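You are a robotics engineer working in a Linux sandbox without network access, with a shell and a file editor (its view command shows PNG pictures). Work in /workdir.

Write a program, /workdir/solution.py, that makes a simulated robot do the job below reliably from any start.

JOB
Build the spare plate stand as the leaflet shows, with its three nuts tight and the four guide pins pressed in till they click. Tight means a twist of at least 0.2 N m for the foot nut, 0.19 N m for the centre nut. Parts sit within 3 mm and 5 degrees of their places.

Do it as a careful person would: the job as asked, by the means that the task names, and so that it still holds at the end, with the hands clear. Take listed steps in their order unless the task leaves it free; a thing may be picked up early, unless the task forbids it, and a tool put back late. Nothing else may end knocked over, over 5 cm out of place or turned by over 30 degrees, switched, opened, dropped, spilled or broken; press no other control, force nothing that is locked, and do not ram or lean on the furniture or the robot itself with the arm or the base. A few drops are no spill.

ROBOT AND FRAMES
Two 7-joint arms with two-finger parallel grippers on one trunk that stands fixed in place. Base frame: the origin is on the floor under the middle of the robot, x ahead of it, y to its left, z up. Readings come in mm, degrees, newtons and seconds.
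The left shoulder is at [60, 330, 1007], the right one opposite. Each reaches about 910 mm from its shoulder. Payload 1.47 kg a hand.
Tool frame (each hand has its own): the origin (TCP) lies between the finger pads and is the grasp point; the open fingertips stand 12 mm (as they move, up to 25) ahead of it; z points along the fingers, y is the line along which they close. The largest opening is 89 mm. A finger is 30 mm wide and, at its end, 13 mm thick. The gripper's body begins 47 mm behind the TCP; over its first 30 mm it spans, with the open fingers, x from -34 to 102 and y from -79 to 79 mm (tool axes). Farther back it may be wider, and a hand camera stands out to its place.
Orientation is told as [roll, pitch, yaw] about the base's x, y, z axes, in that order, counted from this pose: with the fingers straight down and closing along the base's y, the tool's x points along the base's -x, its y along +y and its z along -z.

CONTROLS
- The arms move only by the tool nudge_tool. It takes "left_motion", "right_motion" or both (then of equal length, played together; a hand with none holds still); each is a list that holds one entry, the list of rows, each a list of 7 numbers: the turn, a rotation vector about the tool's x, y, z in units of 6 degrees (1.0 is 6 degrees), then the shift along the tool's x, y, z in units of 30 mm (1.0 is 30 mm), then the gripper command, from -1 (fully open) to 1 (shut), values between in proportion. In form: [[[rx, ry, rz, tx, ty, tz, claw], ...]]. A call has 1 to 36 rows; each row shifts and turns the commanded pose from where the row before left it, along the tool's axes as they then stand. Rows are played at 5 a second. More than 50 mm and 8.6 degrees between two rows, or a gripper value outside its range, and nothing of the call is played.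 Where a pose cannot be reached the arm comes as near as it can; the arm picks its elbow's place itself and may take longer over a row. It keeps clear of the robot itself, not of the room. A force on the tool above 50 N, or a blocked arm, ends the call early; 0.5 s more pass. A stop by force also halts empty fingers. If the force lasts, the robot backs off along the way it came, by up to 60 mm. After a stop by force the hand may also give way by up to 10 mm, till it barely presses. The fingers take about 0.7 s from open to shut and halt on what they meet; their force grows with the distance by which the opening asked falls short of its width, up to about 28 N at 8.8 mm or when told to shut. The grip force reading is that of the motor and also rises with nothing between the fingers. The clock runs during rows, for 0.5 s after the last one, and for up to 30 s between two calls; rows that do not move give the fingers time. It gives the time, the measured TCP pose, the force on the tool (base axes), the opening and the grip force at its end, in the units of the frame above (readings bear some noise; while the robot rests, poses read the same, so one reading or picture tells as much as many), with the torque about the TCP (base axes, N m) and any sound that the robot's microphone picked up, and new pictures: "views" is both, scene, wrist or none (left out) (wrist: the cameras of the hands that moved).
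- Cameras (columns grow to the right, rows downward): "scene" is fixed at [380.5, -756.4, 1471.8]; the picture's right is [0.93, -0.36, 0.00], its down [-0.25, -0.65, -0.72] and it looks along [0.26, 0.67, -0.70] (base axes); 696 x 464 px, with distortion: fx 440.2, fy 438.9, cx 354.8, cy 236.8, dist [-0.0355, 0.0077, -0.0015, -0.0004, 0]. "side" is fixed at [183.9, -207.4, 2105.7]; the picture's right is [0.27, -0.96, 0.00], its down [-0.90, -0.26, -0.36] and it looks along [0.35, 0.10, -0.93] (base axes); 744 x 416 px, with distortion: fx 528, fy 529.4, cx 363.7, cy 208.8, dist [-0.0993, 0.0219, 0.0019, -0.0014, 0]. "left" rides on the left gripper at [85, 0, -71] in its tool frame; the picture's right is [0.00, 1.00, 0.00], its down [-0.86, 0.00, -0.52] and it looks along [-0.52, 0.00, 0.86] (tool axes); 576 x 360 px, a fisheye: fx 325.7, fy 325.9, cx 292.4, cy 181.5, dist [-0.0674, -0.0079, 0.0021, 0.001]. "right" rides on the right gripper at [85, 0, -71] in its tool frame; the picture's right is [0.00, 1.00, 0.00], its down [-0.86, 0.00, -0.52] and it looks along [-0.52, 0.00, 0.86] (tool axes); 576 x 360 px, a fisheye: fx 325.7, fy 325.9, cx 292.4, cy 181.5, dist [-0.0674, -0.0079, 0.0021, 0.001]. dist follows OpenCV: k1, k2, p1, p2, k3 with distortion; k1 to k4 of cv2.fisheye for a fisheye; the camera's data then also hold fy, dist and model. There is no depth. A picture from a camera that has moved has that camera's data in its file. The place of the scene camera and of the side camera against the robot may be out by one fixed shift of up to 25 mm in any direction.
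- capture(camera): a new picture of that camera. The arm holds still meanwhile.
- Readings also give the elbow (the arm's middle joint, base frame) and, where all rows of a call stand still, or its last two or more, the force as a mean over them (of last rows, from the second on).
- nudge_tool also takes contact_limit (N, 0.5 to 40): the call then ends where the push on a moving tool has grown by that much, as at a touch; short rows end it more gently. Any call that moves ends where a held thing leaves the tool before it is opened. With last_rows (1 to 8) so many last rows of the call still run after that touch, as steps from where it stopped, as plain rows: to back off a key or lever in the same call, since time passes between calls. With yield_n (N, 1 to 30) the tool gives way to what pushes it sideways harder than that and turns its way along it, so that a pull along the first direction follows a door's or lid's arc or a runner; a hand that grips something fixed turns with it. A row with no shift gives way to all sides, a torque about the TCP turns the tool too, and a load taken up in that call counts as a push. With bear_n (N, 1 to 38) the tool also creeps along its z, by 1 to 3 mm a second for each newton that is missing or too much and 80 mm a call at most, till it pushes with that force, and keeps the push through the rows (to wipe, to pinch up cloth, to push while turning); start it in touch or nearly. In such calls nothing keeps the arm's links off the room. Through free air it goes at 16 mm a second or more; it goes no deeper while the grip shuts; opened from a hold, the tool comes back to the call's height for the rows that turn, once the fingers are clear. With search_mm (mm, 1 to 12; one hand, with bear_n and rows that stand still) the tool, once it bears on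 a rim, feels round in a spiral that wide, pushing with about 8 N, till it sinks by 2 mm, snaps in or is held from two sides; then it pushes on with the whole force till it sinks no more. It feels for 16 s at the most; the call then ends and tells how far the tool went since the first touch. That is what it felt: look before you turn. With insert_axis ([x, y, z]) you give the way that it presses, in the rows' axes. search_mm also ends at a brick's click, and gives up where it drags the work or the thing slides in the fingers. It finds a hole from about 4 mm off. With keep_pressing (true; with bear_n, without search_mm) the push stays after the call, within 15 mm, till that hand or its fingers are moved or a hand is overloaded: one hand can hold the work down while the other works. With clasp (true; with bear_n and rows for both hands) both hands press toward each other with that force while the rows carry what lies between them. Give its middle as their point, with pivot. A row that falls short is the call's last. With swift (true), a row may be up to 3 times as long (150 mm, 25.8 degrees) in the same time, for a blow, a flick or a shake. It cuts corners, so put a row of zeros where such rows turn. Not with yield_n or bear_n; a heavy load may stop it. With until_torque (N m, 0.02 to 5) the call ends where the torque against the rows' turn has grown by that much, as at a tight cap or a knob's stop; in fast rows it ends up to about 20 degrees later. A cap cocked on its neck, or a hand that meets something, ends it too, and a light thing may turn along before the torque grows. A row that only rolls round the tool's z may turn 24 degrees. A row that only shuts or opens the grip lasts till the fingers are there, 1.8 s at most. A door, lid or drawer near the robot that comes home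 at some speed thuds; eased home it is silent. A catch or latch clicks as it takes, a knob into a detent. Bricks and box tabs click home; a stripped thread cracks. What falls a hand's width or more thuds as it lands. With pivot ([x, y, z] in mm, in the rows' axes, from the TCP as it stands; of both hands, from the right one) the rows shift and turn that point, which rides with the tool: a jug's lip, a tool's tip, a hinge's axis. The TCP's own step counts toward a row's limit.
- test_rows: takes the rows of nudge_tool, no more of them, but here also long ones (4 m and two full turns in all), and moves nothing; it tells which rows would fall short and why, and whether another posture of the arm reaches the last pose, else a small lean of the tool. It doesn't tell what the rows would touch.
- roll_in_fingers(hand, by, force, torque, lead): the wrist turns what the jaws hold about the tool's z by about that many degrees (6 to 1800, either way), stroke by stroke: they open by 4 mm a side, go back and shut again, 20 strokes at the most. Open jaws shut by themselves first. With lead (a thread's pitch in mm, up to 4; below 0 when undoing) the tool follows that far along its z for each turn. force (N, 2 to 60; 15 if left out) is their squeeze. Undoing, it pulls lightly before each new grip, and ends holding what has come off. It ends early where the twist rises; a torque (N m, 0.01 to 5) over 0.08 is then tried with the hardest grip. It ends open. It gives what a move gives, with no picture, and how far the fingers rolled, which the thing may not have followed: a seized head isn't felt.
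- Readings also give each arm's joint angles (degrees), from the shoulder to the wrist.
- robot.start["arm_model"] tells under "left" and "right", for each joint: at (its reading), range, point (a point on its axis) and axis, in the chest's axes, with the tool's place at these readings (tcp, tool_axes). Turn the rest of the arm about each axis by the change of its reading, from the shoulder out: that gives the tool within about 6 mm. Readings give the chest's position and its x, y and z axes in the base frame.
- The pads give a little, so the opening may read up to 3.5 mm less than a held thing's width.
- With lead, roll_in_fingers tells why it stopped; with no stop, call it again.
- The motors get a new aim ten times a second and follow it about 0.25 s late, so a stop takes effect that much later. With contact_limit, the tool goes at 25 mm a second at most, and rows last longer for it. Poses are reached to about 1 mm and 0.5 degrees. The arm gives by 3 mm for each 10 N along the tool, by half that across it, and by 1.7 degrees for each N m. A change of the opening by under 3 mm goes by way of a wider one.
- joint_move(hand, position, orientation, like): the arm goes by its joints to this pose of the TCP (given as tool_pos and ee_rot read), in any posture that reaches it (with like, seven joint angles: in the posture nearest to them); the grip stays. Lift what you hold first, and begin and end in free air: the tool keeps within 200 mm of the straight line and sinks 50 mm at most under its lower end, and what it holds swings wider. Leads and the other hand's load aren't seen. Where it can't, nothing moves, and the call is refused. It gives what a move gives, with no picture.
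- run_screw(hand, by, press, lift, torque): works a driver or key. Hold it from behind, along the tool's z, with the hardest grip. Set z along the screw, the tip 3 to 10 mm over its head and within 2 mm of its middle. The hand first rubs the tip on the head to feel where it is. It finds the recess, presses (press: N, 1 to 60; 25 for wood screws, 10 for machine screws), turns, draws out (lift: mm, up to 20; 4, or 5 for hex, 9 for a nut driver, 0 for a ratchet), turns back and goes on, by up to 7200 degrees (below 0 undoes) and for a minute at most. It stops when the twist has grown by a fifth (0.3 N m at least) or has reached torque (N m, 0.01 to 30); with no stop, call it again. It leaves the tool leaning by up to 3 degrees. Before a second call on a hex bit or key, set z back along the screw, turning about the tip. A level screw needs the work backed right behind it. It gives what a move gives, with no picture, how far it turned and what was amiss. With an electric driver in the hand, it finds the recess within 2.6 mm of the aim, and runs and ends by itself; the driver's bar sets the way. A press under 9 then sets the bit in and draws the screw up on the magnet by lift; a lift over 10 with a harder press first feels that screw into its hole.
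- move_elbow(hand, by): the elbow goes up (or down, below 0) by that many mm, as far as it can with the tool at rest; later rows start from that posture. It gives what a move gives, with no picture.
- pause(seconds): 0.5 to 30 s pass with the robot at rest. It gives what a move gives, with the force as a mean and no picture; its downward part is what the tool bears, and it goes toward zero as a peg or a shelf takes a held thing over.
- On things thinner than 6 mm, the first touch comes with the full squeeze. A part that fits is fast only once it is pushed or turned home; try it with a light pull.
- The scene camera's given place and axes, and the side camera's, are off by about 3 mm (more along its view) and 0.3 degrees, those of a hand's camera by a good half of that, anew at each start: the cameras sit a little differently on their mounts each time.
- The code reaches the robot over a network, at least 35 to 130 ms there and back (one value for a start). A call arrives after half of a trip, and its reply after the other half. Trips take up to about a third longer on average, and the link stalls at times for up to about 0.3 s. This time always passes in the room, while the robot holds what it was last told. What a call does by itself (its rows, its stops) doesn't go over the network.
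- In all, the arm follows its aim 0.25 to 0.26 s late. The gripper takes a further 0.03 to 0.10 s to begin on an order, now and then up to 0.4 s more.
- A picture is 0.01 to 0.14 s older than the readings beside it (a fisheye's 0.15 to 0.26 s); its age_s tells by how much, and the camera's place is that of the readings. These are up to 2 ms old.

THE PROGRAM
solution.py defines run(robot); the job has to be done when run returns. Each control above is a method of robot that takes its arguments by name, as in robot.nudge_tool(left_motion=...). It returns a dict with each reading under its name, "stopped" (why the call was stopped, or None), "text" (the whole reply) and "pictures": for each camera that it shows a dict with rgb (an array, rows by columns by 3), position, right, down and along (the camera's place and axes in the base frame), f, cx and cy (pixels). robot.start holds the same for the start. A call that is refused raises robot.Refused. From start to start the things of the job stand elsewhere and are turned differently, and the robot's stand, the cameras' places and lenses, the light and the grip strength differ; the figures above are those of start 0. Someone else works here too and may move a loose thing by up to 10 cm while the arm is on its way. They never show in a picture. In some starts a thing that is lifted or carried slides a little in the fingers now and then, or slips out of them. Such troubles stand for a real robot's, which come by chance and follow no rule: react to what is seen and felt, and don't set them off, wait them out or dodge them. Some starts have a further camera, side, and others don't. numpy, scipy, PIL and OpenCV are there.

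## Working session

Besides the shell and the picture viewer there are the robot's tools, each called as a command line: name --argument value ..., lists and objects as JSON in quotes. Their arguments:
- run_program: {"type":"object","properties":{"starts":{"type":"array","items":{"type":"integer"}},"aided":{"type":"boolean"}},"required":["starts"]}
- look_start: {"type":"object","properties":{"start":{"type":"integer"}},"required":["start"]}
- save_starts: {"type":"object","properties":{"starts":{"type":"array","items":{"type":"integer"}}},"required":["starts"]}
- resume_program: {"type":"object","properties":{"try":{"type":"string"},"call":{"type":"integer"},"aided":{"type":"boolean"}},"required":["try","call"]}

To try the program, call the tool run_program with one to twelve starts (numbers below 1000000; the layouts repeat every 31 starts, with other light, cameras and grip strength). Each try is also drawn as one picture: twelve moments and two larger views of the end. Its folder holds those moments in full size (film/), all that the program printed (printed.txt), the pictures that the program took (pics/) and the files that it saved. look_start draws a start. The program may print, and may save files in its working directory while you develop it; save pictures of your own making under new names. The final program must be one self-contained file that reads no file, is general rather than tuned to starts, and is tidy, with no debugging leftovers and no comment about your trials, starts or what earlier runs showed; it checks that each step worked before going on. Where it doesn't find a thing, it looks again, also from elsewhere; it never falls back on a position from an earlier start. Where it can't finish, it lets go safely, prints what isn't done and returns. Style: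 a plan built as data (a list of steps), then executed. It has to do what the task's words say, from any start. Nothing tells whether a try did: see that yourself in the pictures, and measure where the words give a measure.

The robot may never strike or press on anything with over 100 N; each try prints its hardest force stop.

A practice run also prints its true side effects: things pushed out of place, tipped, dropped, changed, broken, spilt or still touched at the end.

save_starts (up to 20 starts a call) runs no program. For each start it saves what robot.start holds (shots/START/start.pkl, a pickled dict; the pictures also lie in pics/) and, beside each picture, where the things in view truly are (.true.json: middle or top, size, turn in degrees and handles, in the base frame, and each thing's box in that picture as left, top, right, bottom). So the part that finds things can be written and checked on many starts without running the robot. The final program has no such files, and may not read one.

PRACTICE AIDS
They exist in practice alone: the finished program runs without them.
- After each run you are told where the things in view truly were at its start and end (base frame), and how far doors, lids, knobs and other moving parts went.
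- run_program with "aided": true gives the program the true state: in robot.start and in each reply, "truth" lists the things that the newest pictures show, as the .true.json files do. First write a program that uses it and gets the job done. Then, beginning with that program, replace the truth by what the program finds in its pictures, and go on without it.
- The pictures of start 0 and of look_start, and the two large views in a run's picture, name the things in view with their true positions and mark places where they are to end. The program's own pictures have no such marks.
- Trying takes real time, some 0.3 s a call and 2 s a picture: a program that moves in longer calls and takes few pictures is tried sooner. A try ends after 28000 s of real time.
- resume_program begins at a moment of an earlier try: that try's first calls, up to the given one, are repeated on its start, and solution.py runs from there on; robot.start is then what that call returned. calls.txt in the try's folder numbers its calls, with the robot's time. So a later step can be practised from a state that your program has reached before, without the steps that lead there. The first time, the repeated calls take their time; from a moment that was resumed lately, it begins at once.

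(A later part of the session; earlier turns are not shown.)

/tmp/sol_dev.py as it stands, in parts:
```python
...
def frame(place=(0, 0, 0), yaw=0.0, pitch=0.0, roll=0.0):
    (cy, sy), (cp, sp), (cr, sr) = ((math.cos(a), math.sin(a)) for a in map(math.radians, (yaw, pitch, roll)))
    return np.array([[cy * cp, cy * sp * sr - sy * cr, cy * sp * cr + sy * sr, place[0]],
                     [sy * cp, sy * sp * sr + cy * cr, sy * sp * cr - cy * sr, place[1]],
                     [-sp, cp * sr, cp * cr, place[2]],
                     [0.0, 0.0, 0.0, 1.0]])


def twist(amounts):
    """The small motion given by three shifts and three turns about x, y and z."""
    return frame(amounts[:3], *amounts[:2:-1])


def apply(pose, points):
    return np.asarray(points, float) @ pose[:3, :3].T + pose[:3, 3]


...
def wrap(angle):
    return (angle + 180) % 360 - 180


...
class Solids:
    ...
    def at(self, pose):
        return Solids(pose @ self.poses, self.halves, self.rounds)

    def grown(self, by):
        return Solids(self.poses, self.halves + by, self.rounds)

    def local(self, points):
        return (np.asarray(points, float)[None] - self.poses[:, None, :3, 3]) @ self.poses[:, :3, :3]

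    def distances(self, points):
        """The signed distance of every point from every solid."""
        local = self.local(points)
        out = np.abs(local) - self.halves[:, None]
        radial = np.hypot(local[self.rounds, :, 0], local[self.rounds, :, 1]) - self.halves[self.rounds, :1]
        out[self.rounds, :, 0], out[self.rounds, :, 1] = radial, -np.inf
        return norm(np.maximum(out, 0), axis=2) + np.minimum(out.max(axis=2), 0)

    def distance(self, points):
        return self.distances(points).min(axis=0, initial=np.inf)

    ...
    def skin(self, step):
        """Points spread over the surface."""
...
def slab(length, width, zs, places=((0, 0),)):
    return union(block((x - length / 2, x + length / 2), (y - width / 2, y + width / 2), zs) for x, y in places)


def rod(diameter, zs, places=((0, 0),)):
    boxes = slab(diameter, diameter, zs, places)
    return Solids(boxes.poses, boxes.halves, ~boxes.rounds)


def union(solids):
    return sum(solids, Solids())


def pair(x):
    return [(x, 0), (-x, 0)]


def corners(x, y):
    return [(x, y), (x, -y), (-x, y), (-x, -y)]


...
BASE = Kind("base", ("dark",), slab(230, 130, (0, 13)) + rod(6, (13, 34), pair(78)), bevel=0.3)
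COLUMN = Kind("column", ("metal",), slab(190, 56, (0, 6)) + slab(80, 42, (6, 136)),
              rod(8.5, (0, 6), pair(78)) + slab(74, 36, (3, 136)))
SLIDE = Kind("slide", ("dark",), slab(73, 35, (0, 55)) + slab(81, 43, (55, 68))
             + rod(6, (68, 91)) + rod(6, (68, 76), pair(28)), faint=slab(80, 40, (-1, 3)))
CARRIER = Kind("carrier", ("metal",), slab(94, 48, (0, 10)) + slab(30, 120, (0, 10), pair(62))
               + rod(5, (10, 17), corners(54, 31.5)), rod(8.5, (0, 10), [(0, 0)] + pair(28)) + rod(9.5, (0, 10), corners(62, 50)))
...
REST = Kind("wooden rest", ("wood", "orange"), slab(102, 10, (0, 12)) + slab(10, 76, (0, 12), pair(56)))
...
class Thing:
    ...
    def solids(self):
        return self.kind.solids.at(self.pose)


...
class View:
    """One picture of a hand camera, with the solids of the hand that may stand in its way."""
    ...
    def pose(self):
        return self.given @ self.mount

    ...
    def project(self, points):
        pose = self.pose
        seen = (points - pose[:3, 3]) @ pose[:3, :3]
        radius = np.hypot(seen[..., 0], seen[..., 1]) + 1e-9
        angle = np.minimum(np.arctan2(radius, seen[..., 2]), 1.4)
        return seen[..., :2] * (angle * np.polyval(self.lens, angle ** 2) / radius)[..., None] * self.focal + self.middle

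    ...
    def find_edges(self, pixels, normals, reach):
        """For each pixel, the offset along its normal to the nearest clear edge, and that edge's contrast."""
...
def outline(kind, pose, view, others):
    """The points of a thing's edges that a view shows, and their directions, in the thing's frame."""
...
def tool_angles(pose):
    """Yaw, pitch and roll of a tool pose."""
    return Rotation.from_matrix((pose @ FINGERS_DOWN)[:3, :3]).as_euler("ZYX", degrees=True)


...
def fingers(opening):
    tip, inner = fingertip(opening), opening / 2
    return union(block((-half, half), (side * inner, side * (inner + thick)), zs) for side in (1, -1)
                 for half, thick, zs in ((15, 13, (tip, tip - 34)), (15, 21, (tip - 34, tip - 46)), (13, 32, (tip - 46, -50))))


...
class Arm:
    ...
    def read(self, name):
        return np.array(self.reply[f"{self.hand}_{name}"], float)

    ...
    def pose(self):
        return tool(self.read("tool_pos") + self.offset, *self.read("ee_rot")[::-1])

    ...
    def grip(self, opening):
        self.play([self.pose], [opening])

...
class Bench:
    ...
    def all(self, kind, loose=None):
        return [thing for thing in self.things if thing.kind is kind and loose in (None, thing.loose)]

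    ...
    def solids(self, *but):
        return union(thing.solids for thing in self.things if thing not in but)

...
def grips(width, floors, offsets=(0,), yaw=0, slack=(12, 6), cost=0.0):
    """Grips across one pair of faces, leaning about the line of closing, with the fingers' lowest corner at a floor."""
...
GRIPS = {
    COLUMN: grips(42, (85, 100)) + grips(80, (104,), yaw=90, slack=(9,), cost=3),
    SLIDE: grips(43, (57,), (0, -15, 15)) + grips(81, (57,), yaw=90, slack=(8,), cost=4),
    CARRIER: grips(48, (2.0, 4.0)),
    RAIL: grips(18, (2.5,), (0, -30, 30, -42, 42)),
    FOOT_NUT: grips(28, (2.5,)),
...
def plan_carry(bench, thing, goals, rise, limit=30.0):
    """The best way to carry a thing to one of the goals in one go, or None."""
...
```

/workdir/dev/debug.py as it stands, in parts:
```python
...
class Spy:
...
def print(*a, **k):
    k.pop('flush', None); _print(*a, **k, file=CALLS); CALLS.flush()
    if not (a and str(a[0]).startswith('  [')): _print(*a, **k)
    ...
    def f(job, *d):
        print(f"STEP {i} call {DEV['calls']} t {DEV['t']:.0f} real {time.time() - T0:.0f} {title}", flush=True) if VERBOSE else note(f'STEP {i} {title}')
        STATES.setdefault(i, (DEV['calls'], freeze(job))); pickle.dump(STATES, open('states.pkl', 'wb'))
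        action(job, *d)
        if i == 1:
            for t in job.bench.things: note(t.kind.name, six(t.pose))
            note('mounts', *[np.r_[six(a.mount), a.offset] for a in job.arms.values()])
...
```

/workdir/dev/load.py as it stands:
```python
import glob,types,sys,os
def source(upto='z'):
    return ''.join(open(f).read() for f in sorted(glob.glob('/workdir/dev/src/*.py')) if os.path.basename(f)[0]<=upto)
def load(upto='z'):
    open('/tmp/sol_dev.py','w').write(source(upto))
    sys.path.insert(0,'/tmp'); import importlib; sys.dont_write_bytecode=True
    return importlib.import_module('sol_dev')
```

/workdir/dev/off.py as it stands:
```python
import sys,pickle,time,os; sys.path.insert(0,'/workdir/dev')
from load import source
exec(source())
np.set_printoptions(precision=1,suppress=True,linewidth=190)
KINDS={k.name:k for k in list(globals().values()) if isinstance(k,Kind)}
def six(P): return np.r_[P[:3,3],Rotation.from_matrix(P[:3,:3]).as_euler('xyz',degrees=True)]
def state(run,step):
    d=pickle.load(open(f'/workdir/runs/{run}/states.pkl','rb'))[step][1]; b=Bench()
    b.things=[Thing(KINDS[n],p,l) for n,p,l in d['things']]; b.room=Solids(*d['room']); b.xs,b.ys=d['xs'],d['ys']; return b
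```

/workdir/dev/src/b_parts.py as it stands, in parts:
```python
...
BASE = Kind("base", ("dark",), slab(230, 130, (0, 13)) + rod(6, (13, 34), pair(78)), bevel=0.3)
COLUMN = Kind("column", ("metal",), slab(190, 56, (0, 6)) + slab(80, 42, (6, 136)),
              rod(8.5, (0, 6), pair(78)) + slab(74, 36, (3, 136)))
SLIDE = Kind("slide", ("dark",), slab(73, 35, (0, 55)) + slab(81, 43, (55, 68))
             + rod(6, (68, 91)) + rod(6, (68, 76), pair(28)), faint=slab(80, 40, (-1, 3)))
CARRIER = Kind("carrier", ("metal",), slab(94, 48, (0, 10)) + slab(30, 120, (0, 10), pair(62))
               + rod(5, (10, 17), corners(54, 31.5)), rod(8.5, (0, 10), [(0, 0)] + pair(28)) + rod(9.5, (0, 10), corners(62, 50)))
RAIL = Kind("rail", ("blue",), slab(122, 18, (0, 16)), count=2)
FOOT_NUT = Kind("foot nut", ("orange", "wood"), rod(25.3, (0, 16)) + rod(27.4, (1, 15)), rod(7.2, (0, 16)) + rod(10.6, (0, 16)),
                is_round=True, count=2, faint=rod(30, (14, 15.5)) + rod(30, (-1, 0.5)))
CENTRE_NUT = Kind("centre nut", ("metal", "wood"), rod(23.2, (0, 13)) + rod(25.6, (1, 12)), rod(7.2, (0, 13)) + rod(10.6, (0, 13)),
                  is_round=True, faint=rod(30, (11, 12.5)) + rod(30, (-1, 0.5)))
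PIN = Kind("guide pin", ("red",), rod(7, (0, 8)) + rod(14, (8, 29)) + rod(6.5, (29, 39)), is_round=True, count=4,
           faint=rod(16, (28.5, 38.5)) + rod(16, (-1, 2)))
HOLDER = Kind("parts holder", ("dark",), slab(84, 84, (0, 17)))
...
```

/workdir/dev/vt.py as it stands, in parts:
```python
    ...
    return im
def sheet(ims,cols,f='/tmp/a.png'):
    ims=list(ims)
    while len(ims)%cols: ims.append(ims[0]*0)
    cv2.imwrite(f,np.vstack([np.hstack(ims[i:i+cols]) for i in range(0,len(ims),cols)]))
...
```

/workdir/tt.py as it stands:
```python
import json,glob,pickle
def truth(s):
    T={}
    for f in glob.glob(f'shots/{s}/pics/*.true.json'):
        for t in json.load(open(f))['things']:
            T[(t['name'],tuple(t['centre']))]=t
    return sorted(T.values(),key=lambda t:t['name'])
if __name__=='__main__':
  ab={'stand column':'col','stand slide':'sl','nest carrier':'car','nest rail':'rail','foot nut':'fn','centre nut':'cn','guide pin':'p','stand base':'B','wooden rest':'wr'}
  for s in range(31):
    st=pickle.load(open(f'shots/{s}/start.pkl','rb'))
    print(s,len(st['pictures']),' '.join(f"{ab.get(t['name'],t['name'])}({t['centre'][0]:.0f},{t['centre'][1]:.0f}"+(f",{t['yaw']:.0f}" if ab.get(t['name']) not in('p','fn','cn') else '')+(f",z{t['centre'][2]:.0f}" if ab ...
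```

```bash
cd /workdir; export OMP_NUM_THREADS=1; cat > dev/shape.py <<'E'
import sys,glob,collections
exec(open('/workdir/dev/off.py').read())
np.set_printoptions(precision=2)
N={'column':'stand column','slide':'stand slide','carrier':'nest carrier','rail':'nest rail','foot nut':'foot nut','centre nut':'centre nut','guide pin':'guide pin','base':'stand base'}
def view_of(e):
    return View(dict(e['pic'],rgb=cv2.imdecode(e['pic']['rgb'],1)),fingers(e['width']).grown(1.5).at(e['pose']),e['mount'],e.get('offset',0))
def collect(name,runs,cap=40):
    out=[]
    for run in runs:
        try: L=pickle.load(open(run+'/views.pkl','rb'))
        except Exception: continue
        for e in L:
            if not e['truth'] or 'offset' not in e: continue
            for n,p0,P,s,who in e.get('fits',[]):
                if n!=name or s<0.55: continue
                k=KINDS[n]; tr=[t for t in e['truth'] if t['name']==N.get(n)]
                if not tr: continue
                mid=apply(P,(0,0,k.height/2)); t=min(tr,key=lambda t:norm(t['centre']-mid))
                if t['tilt']>1 or norm(t['centre']-mid)>8: continue
                T=P.copy(); T[:3,3]+=t['centre']-mid; T[2,3]+=(np.mean(t['foot_top_z'])-t['centre'][2])/2
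                if t['foot_top_z'][0]==740: T[2,3]=740
                oth=union(KINDS[m].solids.at(p) for m,p,l,ld in e['things'] if not (m==n and norm(p[:3,3]-P[:3,3])<12) and not ld)
                out.append((view_of(e),T,oth,who+e['by'],t['foot_top_z'][0]==740))
    return out[::max(1,len(out)//cap)]
def solve(k,data):
    S=k.solids+k.holes; ns=len(S.rounds); npar=4*ns; nv=len(data); amounts=np.zeros((nv,6))
    for it,reach in enumerate((8,5,4,3)):
        rows=[];res=[];con=[]
        for vi,(v,T,oth,who,tab) in enumerate(data):
            P=T@twist(amounts[vi]); pts,dirs=outline(k,P,v,oth)
            if not len(pts): continue
            px=v.project(apply(P,pts)); nn=(v.project(apply(P,pts+dirs))-px)[:,::-1]*(1,-1); nn/=norm(nn,axis=1,keepdims=True)
            off,c=v.find_edges(px,nn,reach); J=np.zeros((len(pts),npar+6*nv))
            G=np.stack([((v.project(apply(P,pts+0.01*a))-px)*nn).sum(1)*100 for a in np.eye(3)],1)
            for j in range(6): J[:,npar+6*vi+j]=((v.project(apply(P@twist(np.eye(6)[j]*0.01),pts))-px)*nn).sum(1)*100
            loc=S.local(pts); tol=k.bevel+0.05
            rad=np.hypot(loc[...,0],loc[...,1]); on=np.abs(np.abs(loc)-S.halves[:,None])<tol
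            on[S.rounds,:,0]=np.abs(rad-S.halves[:,None,0])[S.rounds]<tol; on[S.rounds,:,1]=False
            sc=(on.sum(2)+0.5*(on[...,0]&S.rounds[:,None]))*(np.abs(S.distances(pts))<2*tol); b=sc.argmax(0)
            for i in range(len(pts)):
                s=b[i]; l=loc[s,i]
                if S.rounds[s]:
                    if on[s,i,0]: J[i,4*s]=G[i,:2]@l[:2]/rad[s,i]
                else:
                    for a in (0,1):
                        if on[s,i,a]: J[i,4*s+a]=G[i,a]*np.sign(l[a])
                if on[s,i,2]: J[i,4*s+2+(l[2]>0)]=G[i,2]
            rows.append(J);res.append(off);con.append(c)
        J=np.concatenate(rows); r=np.concatenate(res); c=np.concatenate(con)
        sig=np.r_[np.full(npar,2.0),np.concatenate([(0.5,0.5,0.1 if d[4] else 0.5,0.3,0.3,0.5) for d in data])]; cur=np.r_[np.zeros(npar),amounts.ravel()]; x=np.zeros(len(sig))
        for _ in range(8):
            w=np.clip(c-0.2,0,1)/(1+((r-J@x)/(0.3*reach))**2)/8
            H=J.T@(w[:,None]*J)+np.diag(sig**-2); x=np.linalg.solve(H,J.T@(w*r)-cur/sig**2)
        amounts+=x[npar:].reshape(nv,6)
    sd=np.sqrt(np.diag(np.linalg.inv(H))); ok=(np.abs(r-J@x)<1.2)&(c>0.35)
    print(k.name,nv,'views; support',ok.mean().round(2),'mean pose change',amounts.mean(0))
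    for s in range(ns):
        h=S.halves[s]; z=S.poses[s,2,3]; nom=np.array([2*h[0],2*h[1],z-h[2],z+h[2]]); f=np.array([2,2,1,1])
        use=np.abs(J[:,4*s:4*s+4])>0
        print('  hole' if s>=len(k.solids.rounds) else '  part',S.poses[s,:2,3],' '.join(f"{a}{nom[j]:.1f}->{nom[j]+f[j]*x[4*s+j]:.1f}±{f[j]*sd[4*s+j]:.1f}({ok[use[:,j]].mean():.1f})" for j,a in enumerate(('L','W','z0=','z1=')) if use[:,j].any()))
if __name__=='__main__':
    runs=sorted(glob.glob('/workdir/runs/'+sys.argv[1]))
    for n in sys.argv[2:]: solve(KINDS[n],collect(n,runs))
E
python dev/shape.py '01[4-9]*' slide 'guide pin' 'centre nut' 'foot nut' rail carrier column
```

```text
slide 23 views; support 0.8 mean pose change [ 0.12 -0.08 -0.01  0.03  0.04 -0.02]
  part [0. 0.] L73.0->73.8±1.2(0.9) W35.0->32.9±0.5(0.9)
  part [0. 0.] L81.0->79.7±0.2(0.7) W43.0->42.5±0.1(0.9) z0=55.0->55.5±0.3(0.7) z1=68.0->68.6±0.2(0.9)
  part [0. 0.] L6.0->5.5±0.1(0.7) z1=91.0->90.8±0.2(0.5)
  part [28.  0.] L6.0->5.4±0.2(0.8) z1=76.0->75.7±0.2(0.8)
  part [-28.   0.] L6.0->5.5±0.1(0.7) z1=76.0->76.0±0.3(0.8)
guide pin 16 views; support 0.9 mean pose change [ 0.03  0.12 -0.03 -0.02  0.    0.  ]
  part [0. 0.] 
  part [0. 0.] L14.0->13.6±0.2(1.0) z0=8.0->7.7±0.4(1.0)
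  part [0. 0.] L6.5->6.2±0.2(0.8) z1=39.0->38.4±0.3(0.8)
centre nut 10 views; support 0.87 mean pose change [ 0.05 -0.02 -0.01  0.    0.01  0.  ]
  part [0. 0.] L23.2->23.2±0.2(0.9) z1=13.0->12.0±0.3(0.9)
  part [0. 0.] L25.6->25.7±0.3(0.9) z0=1.0->0.2±0.5(0.9)
  hole [0. 0.] L7.2->7.2±0.2(0.9) z1=13.0->12.0±0.4(0.9)
  hole [0. 0.] L10.6->10.6±0.2(0.7) z1=13.0->12.5±0.4(0.7)
foot nut 30 views; support 0.87 mean pose change [ 0.27 -0.01 -0.01  0.    0.02 -0.  ]
  part [0. 0.] L25.3->25.1±0.1(0.9) z1=16.0->16.0±0.1(0.9)
  part [0. 0.] L27.4->27.0±0.2(0.9) z0=1.0->0.7±0.2(0.9)
  hole [0. 0.] L7.2->6.9±0.2(0.8) z1=16.0->15.8±0.1(0.8)
  hole [0. 0.] L10.6->10.3±0.2(0.7) z1=16.0->15.9±0.1(0.7)
rail 9 views; support 0.98 mean pose change [ 0.19 -0.09  0.01  0.01  0.02 -0.01]
  part [0. 0.] L122.0->121.3±0.5(0.9) W18.0->17.9±0.1(1.0) z0=0.0->0.0±0.9(1.0) z1=16.0->16.1±0.5(1.0)
carrier 25 views; support 0.84 mean pose change [-0.2   0.07 -0.02 -0.   -0.    0.02]
  part [0. 0.] W48.0->47.3±0.5(0.8) z0=0.0->-0.1±2.0(0.1) z1=10.0->9.9±0.9(0.9)
  part [62.  0.] L30.0->29.2±0.3(0.9) W120.0->119.5±0.5(0.9) z0=0.0->-0.3±0.4(0.9) z1=10.0->9.3±0.2(0.9)
  part [-62.   0.] L30.0->29.4±0.1(0.9) W120.0->119.8±0.3(0.9) z0=0.0->-1.7±0.6(0.8) z1=10.0->9.2±0.2(1.0)
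  part [54.  31.5] L5.0->4.5±0.4(0.6) z1=17.0->15.8±0.4(0.6)
  part [ 54.  -31.5] L5.0->4.1±0.3(0.6) z1=17.0->15.8±0.4(0.7)
  part [-54.   31.5] L5.0->4.5±0.2(0.6) z1=17.0->16.5±0.4(0.6)
  part [-54.  -31.5] L5.0->4.4±0.2(0.6) z1=17.0->16.6±0.4(0.5)
  hole [0. 0.] L8.5->8.9±0.2(1.0) z1=10.0->9.7±0.2(1.0)
  hole [28.  0.] L8.5->8.3±0.2(0.9) z1=10.0->9.7±0.2(0.9)
  hole [-28.   0.] L8.5->8.5±0.2(1.0) z1=10.0->9.7±0.2(1.0)
  hole [62. 50.] L9.5->9.2±0.5(0.8) z1=10.0->9.8±0.7(0.8)
  hole [ 62. -50.] L9.5->9.2±0.5(0.9) z1=10.0->9.9±0.8(0.9)
  hole [-62.  50.] L9.5->9.5±0.2(0.9) z1=10.0->9.9±0.3(0.9)
  hole [-62. -50.] L9.5->9.5±0.2(1.0) z1=10.0->9.9±0.3(1.0)
column 68 views; support 0.85 mean pose change [ 0.03  0.07  0.01 -0.03  0.06 -0.03]
  part [0. 0.] L190.0->189.9±0.4(1.0) W56.0->55.8±0.4(1.0) z1=6.0->4.7±1.4(1.0)
  part [0. 0.] L80.0->80.3±0.2(0.9) W42.0->42.5±0.1(0.8) z1=136.0->135.8±0.1(0.6)
  hole [78.  0.] L8.5->8.7±0.5(0.9) z1=6.0->6.1±2.0(0.9)
  hole [-78.   0.] L8.5->8.4±0.2(1.0) z1=6.0->5.4±1.6(1.0)
  hole [0. 0.] L74.0->73.0±0.2(0.7) z1=136.0->135.6±0.2(0.7)
```

```bash
cd /workdir; export OMP_NUM_THREADS=1; python - <<'E'
import re
p='dev/src/b_parts.py'; s=open(p).read()
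s=s.replace('''slab(73, 35, (0, 55)) + slab(81, 43, (55, 68))
             + rod(6, (68, 91)) + rod(6, (68, 76), pair(28)), faint=slab(80, 40, (-1, 3)))''','''slab(72, 33, (0, 55.5)) + slab(79.7, 42.5, (55.5, 68.5))
             + rod(5.5, (68.5, 91)) + rod(5.5, (68.5, 76), pair(28)))''')
s=s.replace('rod(9.5, (0, 10), corners(62, 50)))','rod(9.5, (0, 10), corners(62, 50)),\n               bevel=0.35)')
s=s.replace('rod(7, (0, 8)) + rod(14, (8, 29)) + rod(6.5, (29, 39))','rod(7, (0, 8)) + rod(13.6, (8, 29)) + rod(6.2, (29, 38.6))').replace('rod(16, (28.5, 38.5))','rod(16, (28.5, 38))')
s=s.replace('rod(23.2, (0, 13)) + rod(25.6, (1, 12)), rod(7.2, (0, 13)) + rod(10.6, (0, 13))','rod(23.2, (0, 12.3)) + rod(25.6, (0.7, 11.5)), rod(7.2, (0, 12.3)) + rod(10.6, (0, 12.3))').replace('rod(30, (11, 12.5))','rod(30, (11, 12))').replace('rod(30, (-1, 0.5)))\nPIN','rod(30, (-1, 0.4)))\nPIN')
s=s.replace('rod(25.3, (0, 16)) + rod(27.4, (1, 15)), rod(7.2, (0, 16)) + rod(10.6, (0, 16))','rod(25.1, (0, 16)) + rod(27, (0.8, 15)), rod(7, (0, 16)) + rod(10.4, (0, 16))')
s=s.replace('slab(74, 36, (3, 136))','slab(73.2, 35, (3, 136))')
open(p,'w').write(s)
E
python dev/shape.py '01[4-9]*' slide 'guide pin' 'centre nut' carrier column
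```

```text
slide 23 views; support 0.83 mean pose change [ 0.13 -0.09 -0.01  0.02  0.01  0.01]
  part [0. 0.] L72.0->71.8±0.7(0.9) W33.0->33.5±0.3(0.9) z0=0.0->1.9±1.2(0.7)
  part [0. 0.] L79.7->79.1±0.2(0.8) W42.5->42.4±0.1(0.9) z0=55.5->54.7±0.3(0.7) z1=68.5->68.9±0.2(0.9)
  part [0. 0.] L5.5->5.5±0.1(0.7) z1=91.0->90.8±0.2(0.5)
  part [28.  0.] L5.5->5.5±0.2(0.8) z1=76.0->75.7±0.2(0.8)
  part [-28.   0.] L5.5->5.4±0.1(0.7) z1=76.0->76.0±0.3(0.8)
guide pin 16 views; support 0.92 mean pose change [ 0.02  0.11 -0.03 -0.01  0.    0.  ]
  part [0. 0.] 
  part [0. 0.] L13.6->13.5±0.2(1.0) z0=8.0->7.6±0.4(1.0)
  part [0. 0.] L6.2->6.2±0.2(0.8) z1=38.6->38.2±0.3(0.8)
centre nut 10 views; support 0.88 mean pose change [ 0.04 -0.03 -0.02  0.    0.01  0.  ]
  part [0. 0.] L23.2->23.2±0.2(0.9) z1=12.3->11.8±0.3(0.9)
  part [0. 0.] L25.6->25.7±0.3(0.9) z0=0.7->-0.0±0.5(0.9)
  hole [0. 0.] L7.2->7.3±0.2(0.9) z1=12.3->11.8±0.4(0.9)
  hole [0. 0.] L10.6->10.8±0.2(0.8) z1=12.3->12.0±0.4(0.8)
carrier 25 views; support 0.85 mean pose change [-0.19  0.07 -0.02 -0.   -0.01  0.02]
  part [0. 0.] W48.0->47.9±0.5(0.8) z0=0.0->-0.1±2.0(0.2) z1=10.0->10.4±0.9(0.9)
  part [62.  0.] L30.0->29.9±0.3(0.9) W120.0->120.2±0.5(0.9) z0=0.0->-0.6±0.4(0.9) z1=10.0->9.7±0.2(0.9)
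  part [-62.   0.] L30.0->30.0±0.1(0.9) W120.0->120.6±0.3(0.9) z0=0.0->-1.0±0.6(0.7) z1=10.0->9.5±0.2(1.0)
  part [54.  31.5] L5.0->4.8±0.4(0.8) z1=17.0->15.9±0.4(0.7)
  part [ 54.  -31.5] L5.0->4.5±0.3(0.7) z1=17.0->16.0±0.3(0.7)
  part [-54.   31.5] L5.0->4.8±0.2(0.7) z1=17.0->16.4±0.3(0.7)
  part [-54.  -31.5] L5.0->4.5±0.2(0.7) z1=17.0->16.8±0.3(0.7)
  hole [0. 0.] L8.5->8.9±0.2(1.0) z1=10.0->9.6±0.2(1.0)
  hole [28.  0.] L8.5->8.3±0.2(0.9) z1=10.0->9.7±0.2(0.9)
  hole [-28.   0.] L8.5->8.4±0.2(1.0) z1=10.0->9.7±0.2(1.0)
  hole [62. 50.] L9.5->9.2±0.5(0.8) z1=10.0->9.8±0.7(0.8)
  hole [ 62. -50.] L9.5->9.2±0.5(0.9) z1=10.0->9.9±0.8(0.9)
  hole [-62.  50.] L9.5->9.5±0.2(0.9) z1=10.0->9.9±0.3(0.9)
  hole [-62. -50.] L9.5->9.4±0.2(1.0) z1=10.0->9.9±0.3(1.0)
column 68 views; support 0.85 mean pose change [ 0.02  0.07  0.01 -0.03  0.06 -0.04]
  part [0. 0.] L190.0->189.9±0.4(1.0) W56.0->55.8±0.4(1.0) z1=6.0->4.7±1.4(1.0)
  part [0. 0.] L80.0->80.2±0.2(0.9) W42.0->42.5±0.1(0.8) z1=136.0->135.8±0.1(0.6)
  hole [78.  0.] L8.5->8.7±0.5(0.9) z1=6.0->6.1±2.0(0.9)
  hole [-78.   0.] L8.5->8.4±0.2(1.0) z1=6.0->5.4±1.6(1.0)
  hole [0. 0.] L73.2->72.9±0.2(0.8) z1=136.0->135.5±0.1(0.8)
```

```bash
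cd /workdir; python - <<'E'
p='dev/src/b_parts.py'; s=open(p).read()
s=s.replace('slab(72, 33, (0, 55.5)) + slab(79.7, 42.5, (55.5, 68.5))','slab(72, 33.5, (0, 55)) + slab(79.4, 42.4, (55, 68.5))').replace('slab(80, 42, (6, 136))','slab(80, 42.4, (6, 136))').replace('slab(73.2, 35, (3, 136))','slab(73, 35, (3, 136))')
open(p,'w').write(s)
E
cat dev/pt.py; cat /tmp/p1.py; ls shots | tr '\n' ' '; cp /tmp/p1.py dev/p1.py
```

```text
import sys; sys.path.insert(0,'/workdir/dev'); sys.path.insert(0,'/workdir')
from load import load; load(globals().get('UPTO','z'))
from sol_dev import *
import time,os
os.chdir('/workdir')
from tt import truth
np.set_printoptions(precision=1,suppress=True,linewidth=170)
names={'stand base':BASE,'stand column':COLUMN,'stand slide':SLIDE,'nest carrier':CARRIER,'nest rail':RAIL,'foot nut':FOOT_NUT,'centre nut':CENTRE_NUT,'guide pin':PIN,'parts holder':HOLDER,'wooden rest':REST,'leaflet':LEAFLET}
def bench_of(s):
    b=Bench(); tr=truth(s); B=[t for t in tr if t['name']=='stand base'][0]['centre']
    if not any(t['name']=='leaflet' for t in tr): tr.append(dict(name='leaflet',centre=[B[0]+254,B[1]-290,0],foot_top_z=[740],yaw=-90))
    if not any(t['name']=='parts holder' for t in tr): tr.append(dict(name='parts holder',centre=[B[0],B[1]-405,0],foot_top_z=[740],yaw=-90))
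    for t in tr:
        if t['name'] in names:
            k=names[t['name']]; z=t['centre'][2]-8.5 if k is CARRIER else 740
            b.things.append(Thing(k,frame(t['centre'][:2]+[z],0 if k.is_round else t['yaw']),k not in(BASE,LEAFLET)))
    b.xs=(B[0]-130,B[0]+370); b.ys=(B[1]-580,B[1]+480)
    b.room+=block((b.xs[1],b.xs[1]+200),(-1500,1500),(0,2000)); b.things.append(Thing(LEAFLET_BOARD,b.all(LEAFLET)[0].pose,False))
    return b
UPTO='f'; exec(open('/workdir/dev/pt.py').read())
SE=[(COLUMN,(0,0,13),21),(FOOT_NUT,(78,0,25),9),(FOOT_NUT,(-78,0,25),9),(SLIDE,(0,0,94),55),(CARRIER,(0,0,162),23),(CENTRE_NUT,(0,0,176),9),(RAIL,(0,31.5,172),7),(RAIL,(0,-31.5,172),7)]+[(PIN,(x,y,166),9) for x,y in corners(62,50)]
for s in map(int,sys.argv[1:]):
    b=bench_of(s); B=b.all(BASE)[0].pose; t0=time.time(); out=''
    for k,o,e in SE:
        goal=B@frame(o); out+=f' {k.name[:3]}:'
        if k is FOOT_NUT and o[0]>0:
            sl=b.all(SLIDE)[0]
            def arc(*but):
                return min((st[2]-st[3] if st else 0) for st in (plan_strokes(b,k,B@frame((x,0,19)),*but) for x in (78,-78)))
            a0,a1=arc(),arc(sl)
            if a0<50 and a1>a0:
                m=plan_staging(b,sl,lambda:arc()>=min(a1,50),rod(220,(0,50),pair(178)).at(B)); out+=f'(SL {a0:.0f}>{a1:.0f} '+(str(m.goal[:2,3]-B[:2,3]) if m else 'NONE')+')'
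                if m: sl.pose=m.goal
        for it in range(4):
            m=plan_move(b,b.all(k,True),goal,e+20)
            if not m: t=b.all(k,True)[0]; out+='NONE'; break
            t=m.thing; pit=tool_angles(m.grip.pose)[1]
            if m.purpose!='fit' or abs(pit)>33 or m.cost>8: out+=f'{m.hand[0]}{pit:.0f}'+('x' if m.grip.width>75 else '')+f'/{m.cost:.0f}'
            if m.purpose=='fit': break
            out+='>'+m.purpose+str(m.goal[:2,3])+'>'
            t.pose=m.goal if m.purpose=='stage' else t.pose@frame(yaw=wrap(2*tool_angles(m.grip.pose)[0])/2)
        t.pose=goal@frame((0,0,-6 if k is FOOT_NUT else -4 if k is CENTRE_NUT else -3 if k is PIN else 0)); t.loose=False
        if 'nut' in k.name:
            st=plan_strokes(b,k,t.pose,t); out+='[NONE]' if not st else f'[{st[0][0]}{tool_angles(st[1].pose)[1]:.0f} {st[2]-st[3]:.0f}]'
    print(s,out,f'{time.time()-t0:.0f}s',flush=True)
0 1 10 11 12 13 14 15 16 17 18 19 2 20 21 22 23 24 25 26 27 28 29 3 30 4 5 6 7 8 9 
```

```bash
cd /workdir; export OMP_NUM_THREADS=1; (python dev/p1.py $(seq 0 15) > /tmp/pa.txt 2>&1 &) ; sleep 3; python dev/p1.py $(seq 16 30) > /tmp/pb.txt 2>&1; sleep 20; cat /tmp/pa.txt /tmp/pb.txt | sed -E 's/ (col|foo|sli|car|cen|rai|gui):( |$)/ /g; s/ (gui|rai): / /g; s/ +/ /g'
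```

```text
0 col:r39/6 foo:(SL 0>50 [202.5 132.5])[r-25 60] foo:[l-25 50] car: cen:[r0 120] gui: 10s
1 foo:[r-25 60] foo:[l-25 50] car: cen:[r0 120] gui: 6s
2 foo:[r-25 50] foo:[l39 60] car: cen:[l0 120] gui: 7s
3 foo:[r-25 60] foo:l46/8[l-25 60] car: cen:[l0 120] gui: 7s
4 foo:[r-25 60] foo:l46/8[l-25 60] sli:l55x/6>twist[917. 188.]>l46/8 cen:[r0 120] gui: 7s
5 col:l-46/7 foo:(SL 0>50 [162.5 12.5])[r-25 50] foo:[l-25 70] car: cen:[l0 120] gui: 7s
6 foo:(SL 0>60 [122.5 -27.5])[l-25 70] foo:[l-25 60] car: cen:[l0 120] gui: 8s
7 foo:(SL 40>50 [122.5 32.5])[r-25 60] foo:[l-25 50] car: cen:[l0 120] rai:l32x/3>twist[845. 67.]> gui: 10s
8 col:l-39/6 foo:[r-25 60] foo:[r-25 50] car: cen:[l0 120] gui: 7s
9 foo:(SL 0>60 [202.5 192.5])[l-25 70] foo:[r-25 60] car: cen:[l0 120] gui: 9s
10 foo:(SL 40>60 [162.5 72.5])[r-25 60] foo:[r-25 70] car: cen:[l0 120] gui: 11s
11 foo:[l-25 60] foo:[r-25 60] car: cen:[l0 120] gui: 25s
12 foo:(SL 0>50 [162.5 -7.5])[r-25 60] foo:[l-25 50] car: cen:l65/12[l0 120] gui: 11s
13 foo:(SL 0>50 [182.5 -7.5])[r-25 50] foo:[l-25 60] car: cen:[l0 120] gui: 10s
14 foo:[r-25 60] foo:[r-25 70] car: cen:[l0 120] gui: 8s
15 foo:[r-25 60] foo:[l39 60] car: cen:[r0 120] gui: 10s
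16 foo:[r-25 70] foo:[r-25 60] car: cen:[r0 120] gui: 7s
17 foo:[r-25 50] foo:[l-25 60] car: cen:[l0 120] gui: 6s
18 foo:[l-25 70] foo:[l-25 60] car: cen:[l0 120] gui: 6s
19 foo:(SL 0>60 [142.5 72.5])[r-25 60] foo:NONE[r-25 70] car: cen:[l0 120] gui: 19s
20 foo:[r-25 60] foo:[r-25 70] car: cen:[l0 120] gui: 8s
21 foo:[r-25 70] foo:[r-25 60] car: cen:[r0 120] gui: 16s
22 col:l39/6 foo:[r-25 60] foo:[l-25 50] car: cen:[r0 120] gui: 8s
23 foo:(SL 40>50 [202.5 132.5])[r-25 60] foo:[l-25 50] car: cen:[l0 120] gui: 10s
24 foo:[r-25 60] foo:[l-25 60] sli:l-46/8 cen:[r0 120] gui: 8s
25 foo:(SL 0>50 [142.5 -7.5])[r-25 50] foo:[l-25 60] car: cen:[l0 120] gui: 9s
26 col:r46/7 foo:(SL 40>50 [-77.5 352.5])[r-25 60] foo:[l-25 50] car: cen:[r0 120] gui: 8s
27 foo:[r-25 60] foo:[l39 60] car: cen:[l0 120] gui: 9s
28 foo:[r-25 50] foo:[l39 60] car: cen:[l0 120] gui: 7s
29 foo:(SL 0>60 [262.5 12.5])[r-25 60] foo:[l-25 60] sli:l65/13 cen:[r0 120] rai:l39x/4>twist[861. 112.]> gui: 9s
30 foo:[l-25 70] foo:[r-25 60] car: cen:[l0 120] gui: 9s
```

```bash
cd /workdir; export OMP_NUM_THREADS=1; cat > /tmp/c1.py <<'E'
exec(open('/workdir/dev/off.py').read())
sys.path.insert(0,'/workdir')
from tt import truth
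for s in range(31):
    tr=truth(s); c=[t for t in tr if t['name']=='nest carrier']; r=[t for t in tr if t['name']=='wooden rest']
    if c and r and (c[0]['tilt'] or abs(wrap(2*(c[0]['yaw']-r[0]['yaw'])))>3 or norm(np.subtract(c[0]['centre'],r[0]['centre'])[:2])>2): print(s,c[0],r[0])
b=state('017_start11','end')
for t in b.things: print(t.kind.name,six(t.pose),t.loose)
E
python /tmp/c1.py; ls runs/017_start11/pics | tail -3; ls runs/017_start11
```

```text
0 {'name': 'nest carrier', 'centre': [543.0, -315.0, 757.0], 'size': [154.0, 120.0, 17.0], 'yaw': 159.0, 'tilt': 9, 'foot_top_z': [740.0, 775.0], 'box': [0, 123, 52, 210]} {'name': 'wooden rest', 'centre': [572.0, -294.0, 746.0], 'size': [122.0, 76.0, 12.0], 'yaw': -114.0, 'tilt': 0, 'foot_top_z': [740.0, 752.0], 'box': [34, 175, 59, 210]}
1 {'name': 'nest carrier', 'centre': [609.0, -315.0, 755.0], 'size': [154.0, 120.0, 17.0], 'yaw': 91.0, 'tilt': 5, 'foot_top_z': [740.0, 771.0], 'box': [8, 143, 79, 217]} {'name': 'wooden rest', 'centre': [556.0, -288.0, 746.0], 'size': [122.0, 76.0, 12.0], 'yaw': -115.0, 'tilt': 0, 'foot_top_z': [740.0, 752.0], 'box': [15, 109, 72, 182]}
2 {'name': 'nest carrier', 'centre': [557.0, -149.0, 760.0], 'size': [154.0, 120.0, 17.0], 'yaw': -90.0, 'tilt': 0, 'foot_top_z': [752.0, 769.0], 'box': [42, 144, 121, 211]} {'name': 'wooden rest', 'centre': [590.0, -158.0, 746.0], 'size': [122.0, 76.0, 12.0], 'yaw': -72.0, 'tilt': 0, 'foot_top_z': [740.0, 752.0], 'box': [68, 166, 92, 218]}
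4 {'name': 'nest carrier', 'centre': [660.0, -248.0, 757.0], 'size': [154.0, 120.0, 17.0], 'yaw': 146.0, 'tilt': 6, 'foot_top_z': [740.0, 773.0], 'box': [-3, 178, 41, 255]} {'name': 'wooden rest', 'centre': [605.0, -251.0, 746.0], 'size': [122.0, 76.0, 12.0], 'yaw': -105.0, 'tilt': 0, 'foot_top_z': [740.0, 752.0], 'box': [-10, 168, 30, 218]}
8 {'name': 'nest carrier', 'centre': [577.0, -330.0, 757.0], 'size': [154.0, 120.0, 17.0], 'yaw': 31.0, 'tilt': 6, 'foot_top_z': [740.0, 773.0], 'box': [-12, 140, 64, 245]} {'name': 'wooden rest', 'centre': [517.0, -316.0, 746.0], 'size': [122.0, 76.0, 12.0], 'yaw': -87.0, 'tilt': 0, 'foot_top_z': [740.0, 752.0], 'box': [-10, 135, 46, 186]}
10 {'name': 'nest carrier', 'centre': [516.0, -309.0, 760.0], 'size': [154.0, 120.0, 17.0], 'yaw': 104.0, 'tilt': 0, 'foot_top_z': [752.0, 769.0], 'box': [-13, 112, 57, 206]} {'name': 'wooden rest', 'centre': [491.0, -303.0, 746.0], 'size': [122.0, 76.0, 12.0], 'yaw': -102.0, 'tilt': 0, 'foot_top_z': [740.0, 752.0], 'box': [-7, 114, 44, 161]}
11 {'name': 'nest carrier', 'centre': [516.0, -220.0, 756.0], 'size': [154.0, 120.0, 17.0], 'yaw': -4.0, 'tilt': 5, 'foot_top_z': [740.0, 771.0], 'box': [-43, 198, -11, 250]} {'name': 'wooden rest', 'centre': [493.0, -225.0, 746.0], 'size': [122.0, 76.0, 12.0], 'yaw': -75.0, 'tilt': 0, 'foot_top_z': [740.0, 752.0], 'box': [-43, 198, -20, 233]}
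12 {'name': 'nest carrier', 'centre': [596.0, -240.0, 760.0], 'size': [154.0, 120.0, 17.0], 'yaw': 84.0, 'tilt': 0, 'foot_top_z': [752.0, 769.0], 'box': [22, 161, 99, 234]} {'name': 'wooden rest', 'centre': [570.0, -258.0, 746.0], 'size': [122.0, 76.0, 12.0], 'yaw': -98.0, 'tilt': 0, 'foot_top_z': [740.0, 752.0], 'box': [24, 155, 72, 187]}
13 {'name': 'nest carrier', 'centre': [467.0, -184.0, 756.0], 'size': [154.0, 120.0, 17.0], 'yaw': -170.0, 'tilt': 6, 'foot_top_z': [740.0, 772.0], 'box': [-28, 55, 49, 180]} {'name': 'wooden rest', 'centre': [486.0, -175.0, 746.0], 'size': [122.0, 76.0, 12.0], 'yaw': -87.0, 'tilt': 0, 'foot_top_z': [740.0, 752.0], 'box': [-16, 102, 42, 163]}
18 {'name': 'nest carrier', 'centre': [541.0, -182.0, 760.0], 'size': [154.0, 120.0, 17.0], 'yaw': -71.0, 'tilt': 0, 'foot_top_z': [752.0, 769.0], 'box': [22, 138, 94, 225]} {'name': 'wooden rest', 'centre': [520.0, -165.0, 746.0], 'size': [122.0, 76.0, 12.0], 'yaw': -90.0, 'tilt': 0, 'foot_top_z': [740.0, 752.0], 'box': [31, 149, 89, 189]}
19 {'name': 'nest carrier', 'centre': [456.0, -315.0, 760.0], 'size': [154.0, 120.0, 17.0], 'yaw': -95.0, 'tilt': 0, 'foot_top_z': [752.0, 769.0], 'box': [9, 101, 85, 181]} {'name': 'wooden rest', 'centre': [485.0, -290.0, 746.0], 'size': [122.0, 76.0, 12.0], 'yaw': -91.0, 'tilt': 0, 'foot_top_z': [740.0, 752.0], 'box': [38, 135, 90, 179]}
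22 {'name': 'nest carrier', 'centre': [673.0, -355.0, 755.0], 'size': [154.0, 120.0, 17.0], 'yaw': 34.0, 'tilt': 4, 'foot_top_z': [740.0, 771.0], 'box': [10, 184, 72, 258]} {'name': 'wooden rest', 'centre': [616.0, -371.0, 746.0], 'size': [122.0, 76.0, 12.0], 'yaw': -89.0, 'tilt': 0, 'foot_top_z': [740.0, 752.0], 'box': [7, 182, 48, 216]}
25 {'name': 'nest carrier', 'centre': [576.0, -244.0, 757.0], 'size': [154.0, 120.0, 17.0], 'yaw': -176.0, 'tilt': 7, 'foot_top_z': [740.0, 775.0], 'box': [9, 161, 75, 239]} {'name': 'wooden rest', 'centre': [530.0, -217.0, 746.0], 'size': [122.0, 76.0, 12.0], 'yaw': -89.0, 'tilt': 0, 'foot_top_z': [740.0, 752.0], 'box': [18, 157, 68, 198]}
26 {'name': 'nest carrier', 'centre': [679.0, -369.0, 756.0], 'size': [154.0, 120.0, 17.0], 'yaw': -20.0, 'tilt': 6, 'foot_top_z': [740.0, 772.0], 'box': [2, 198, 59, 273]} {'name': 'wooden rest', 'centre': [616.0, -381.0, 746.0], 'size': [122.0, 76.0, 12.0], 'yaw': -92.0, 'tilt': 0, 'foot_top_z': [740.0, 752.0], 'box': [-5, 189, 38, 228]}
28 {'name': 'nest carrier', 'centre': [587.0, -181.0, 748.0], 'size': [154.0, 120.0, 17.0], 'yaw': -89.0, 'tilt': 0, 'foot_top_z': [740.0, 757.0], 'box': [-32, 85, 37, 170]} {'name': 'wooden rest', 'centre': [520.0, -215.0, 746.0], 'size': [122.0, 76.0, 12.0], 'yaw': -90.0, 'tilt': 0, 'foot_top_z': [740.0, 752.0], 'box': [-40, 67, 11, 132]}
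29 {'name': 'nest carrier', 'centre': [570.0, -258.0, 760.0], 'size': [154.0, 120.0, 17.0], 'yaw': 123.0, 'tilt': 0, 'foot_top_z': [752.0, 769.0], 'box': [15, 142, 74, 229]} {'name': 'wooden rest', 'centre': [580.0, -244.0, 746.0], 'size': [122.0, 76.0, 12.0], 'yaw': -85.0, 'tilt': 0, 'foot_top_z': [740.0, 752.0], 'box': [25, 170, 75, 208]}
leaflet [ 737.3 -267.5  740.     0.     0.    90. ] False
leaflet's board [ 737.3 -267.5  740.     0.     0.   -90. ] False
base [480.1  24.6 740.    0.    0.   89.9] False
column [480.5  25.2 753.   -0.    0.   89.9] False
carrier [ 515.7 -220.   746.9   -4.4   -2.   175.9] True
slide [480.9  24.7 833.9   0.   -0.  -89.9] False
parts holder [ 480.2 -380.8  740.     0.     0.     0.1] True
wooden rest [ 493.1 -225.4  740.     0.     0.   105. ] True
rail [433.  332.8 740.    0.    0.  119.5] True
rail [551.  316.7 740.    0.    0.  158.6] True
foot nut [526.2 248.2 740.    0.    0.    0. ] True
foot nut [761.8  -1.8 740.    0.    0.    0. ] True
guide pin [570.4 -62.9 740.    0.    0.    0. ] True
guide pin [ 527.8 -500.2  740.     0.     0.     0. ] True
guide pin [ 382.9 -343.1  740.     0.     0.     0. ] True
guide pin [570.4 -62.9 740.    0.    0.    0. ] True
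centre nut [440.9 231.4 740.    0.    0.    0. ] True
109_left.png
120_left.json
120_left.png
calls.txt
film
film.png
pics
printed.txt
solution.py
states.pkl
trace.txt
views.pkl
```

```bash
cd /workdir; export OMP_NUM_THREADS=1; cat >> dev/pt.py <<'E'
_bench_of=bench_of
def bench_of(s):
    b=_bench_of(s); c=b.all(CARRIER)[0]; t=[t for t in truth(s) if t['name']=='nest carrier'][0]
    if t['tilt']:
        from scipy.optimize import linprog
        pts=CARRIER.solids.skin(1.5); pts=pts[pts[:,2]<0.01]; w=apply(c.pose,pts); w[:,2]=746
        h=np.where(b.all(REST)[0].solids.distance(w)<0,12.0,0)
        r=linprog([1,0,0],A_ub=-np.c_[np.ones(len(pts)),pts[:,:2]],b_ub=-h,bounds=[(None,None)]*3).x
        c.pose=frame([*t['centre'][:2],740+r[0]],t['yaw'],-np.degrees(r[1]),np.degrees(r[2])); c.pose[:2,3]-=8.5*c.pose[:2,2]
        b.note=(t['tilt'],round(np.degrees(np.hypot(*r[1:])),1),t['centre'][2],round(748.5+r[0],1))
    return b
E
cat > /tmp/c2.py <<'E'
UPTO='f'; exec(open('/workdir/dev/pt.py').read())
old=GRIPS[CARRIER]
for s in (0,1,4,8,11,13,22,25,26,28):
    b=bench_of(s); B=b.all(BASE)[0].pose; c=b.all(CARRIER)[0]
    b.all(COLUMN)[0].pose=B@frame((0,0,13)); b.all(SLIDE)[0].pose=B@frame((0,0,94)); b.all(SLIDE)[0].loose=b.all(COLUMN)[0].loose=False
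    out=[]
    for g in (old,grips(48,(2,4,6),(0,-14,14,-26,26))):
        GRIPS[CARRIER]=g; t0=time.time(); m=plan_carry(b,c,[B@frame((0,0,162))],43)
        out.append(m and (m.hand,round(m.cost,1),m.grip.pose[:3,3],round(tool_angles(m.grip.pose)[1]),round(time.time()-t0,1)))
    print(s,getattr(b,'note',''),*out)
E
python /tmp/c2.py
```

```text
0 (9, np.float64(0.0), 757.0, np.float64(760.5)) ('right', np.float64(3.1), array([ 0.,  0., 27.]), 0, 0.2) ('right', np.float64(3.1), array([ 0.,  0., 27.]), 0, 0.3)
1 (5, np.float64(4.7), 755.0, np.float64(755.9)) None None
4 (6, np.float64(6.1), 757.0, np.float64(756.7)) ('right', np.float64(2.6), array([ 0.,  0., 25.]), 0, 0.0) ('right', np.float64(2.6), array([ 0.,  0., 25.]), 0, 0.1)
8 (6, np.float64(6.1), 757.0, np.float64(756.6)) ('right', np.float64(3.4), array([-1.8,  0. , 28.5]), -18, 0.1) ('right', np.float64(2.8), array([14.,  0., 25.]), 0, 0.1)
11 (5, np.float64(6.2), 756.0, np.float64(758.5)) None None
13 (6, np.float64(7.0), 756.0, np.float64(758.7)) None None
22 (4, np.float64(5.5), 755.0, np.float64(756.0)) ('right', np.float64(3.6), array([ 0.9,  0. , 29.2]), 10, 0.1) ('right', np.float64(3.2), array([-26.,   0.,  25.]), 0, 0.2)
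25 (7, np.float64(6.1), 757.0, np.float64(758.5)) None None
26 (6, np.float64(5.6), 756.0, np.float64(756.0)) ('right', np.float64(2.5), array([ 0.,  0., 25.]), 0, 0.0) ('right', np.float64(2.5), array([ 0.,  0., 25.]), 0, 0.1)
28  ('right', np.float64(3.4), array([-0.9,  0. , 29.2]), -10, 0.2) ('right', np.float64(3.4), array([-0.9,  0. , 29.2]), -10, 0.6)
```

```bash
cd /workdir; export OMP_NUM_THREADS=1; cat > /tmp/c3.py <<'E'
UPTO='f'; exec(open('/workdir/dev/pt.py').read())
ims=[]
for s in (0,1,4,8,11,13,22,25,26,28):
    b=bench_of(s); c=b.all(CARRIER)[0]; r=b.all(REST)[0]
    g=np.stack(np.meshgrid(np.arange(-130,130,.8),np.arange(-130,130,.8),[5.]),-1).reshape(-1,3)
    im=np.full((len(g),3),255,np.uint8); w=apply(c.pose,g); w[:,2]=746
    R=r.solids.distance(w)<0; O=b.solids(c,r).distance(w)<0; C=CARRIER.solids.distance(g)<0
    im[O]=(0,0,200); im[R]=(60,140,200); im[C]=im[C]*0.6
    im=im.reshape(325,325,3).copy(); cv2.putText(im,f'{s}',(5,20),0,.6,(0,0,0))
    for x,y in corners(77,60)+corners(20,24): cv2.putText(im,'%.0f'%(apply(c.pose,(x,y,0))[2]-740),(int((x+130)/.8)-8,int((y+130)/.8)+4),0,.45,(200,0,0))
    ims.append(im)
cv2.imwrite('/tmp/a.png',np.vstack([np.hstack(ims[:5]),np.hstack(ims[5:])]))
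E
python /tmp/c3.py
```

```text
(no output)
```

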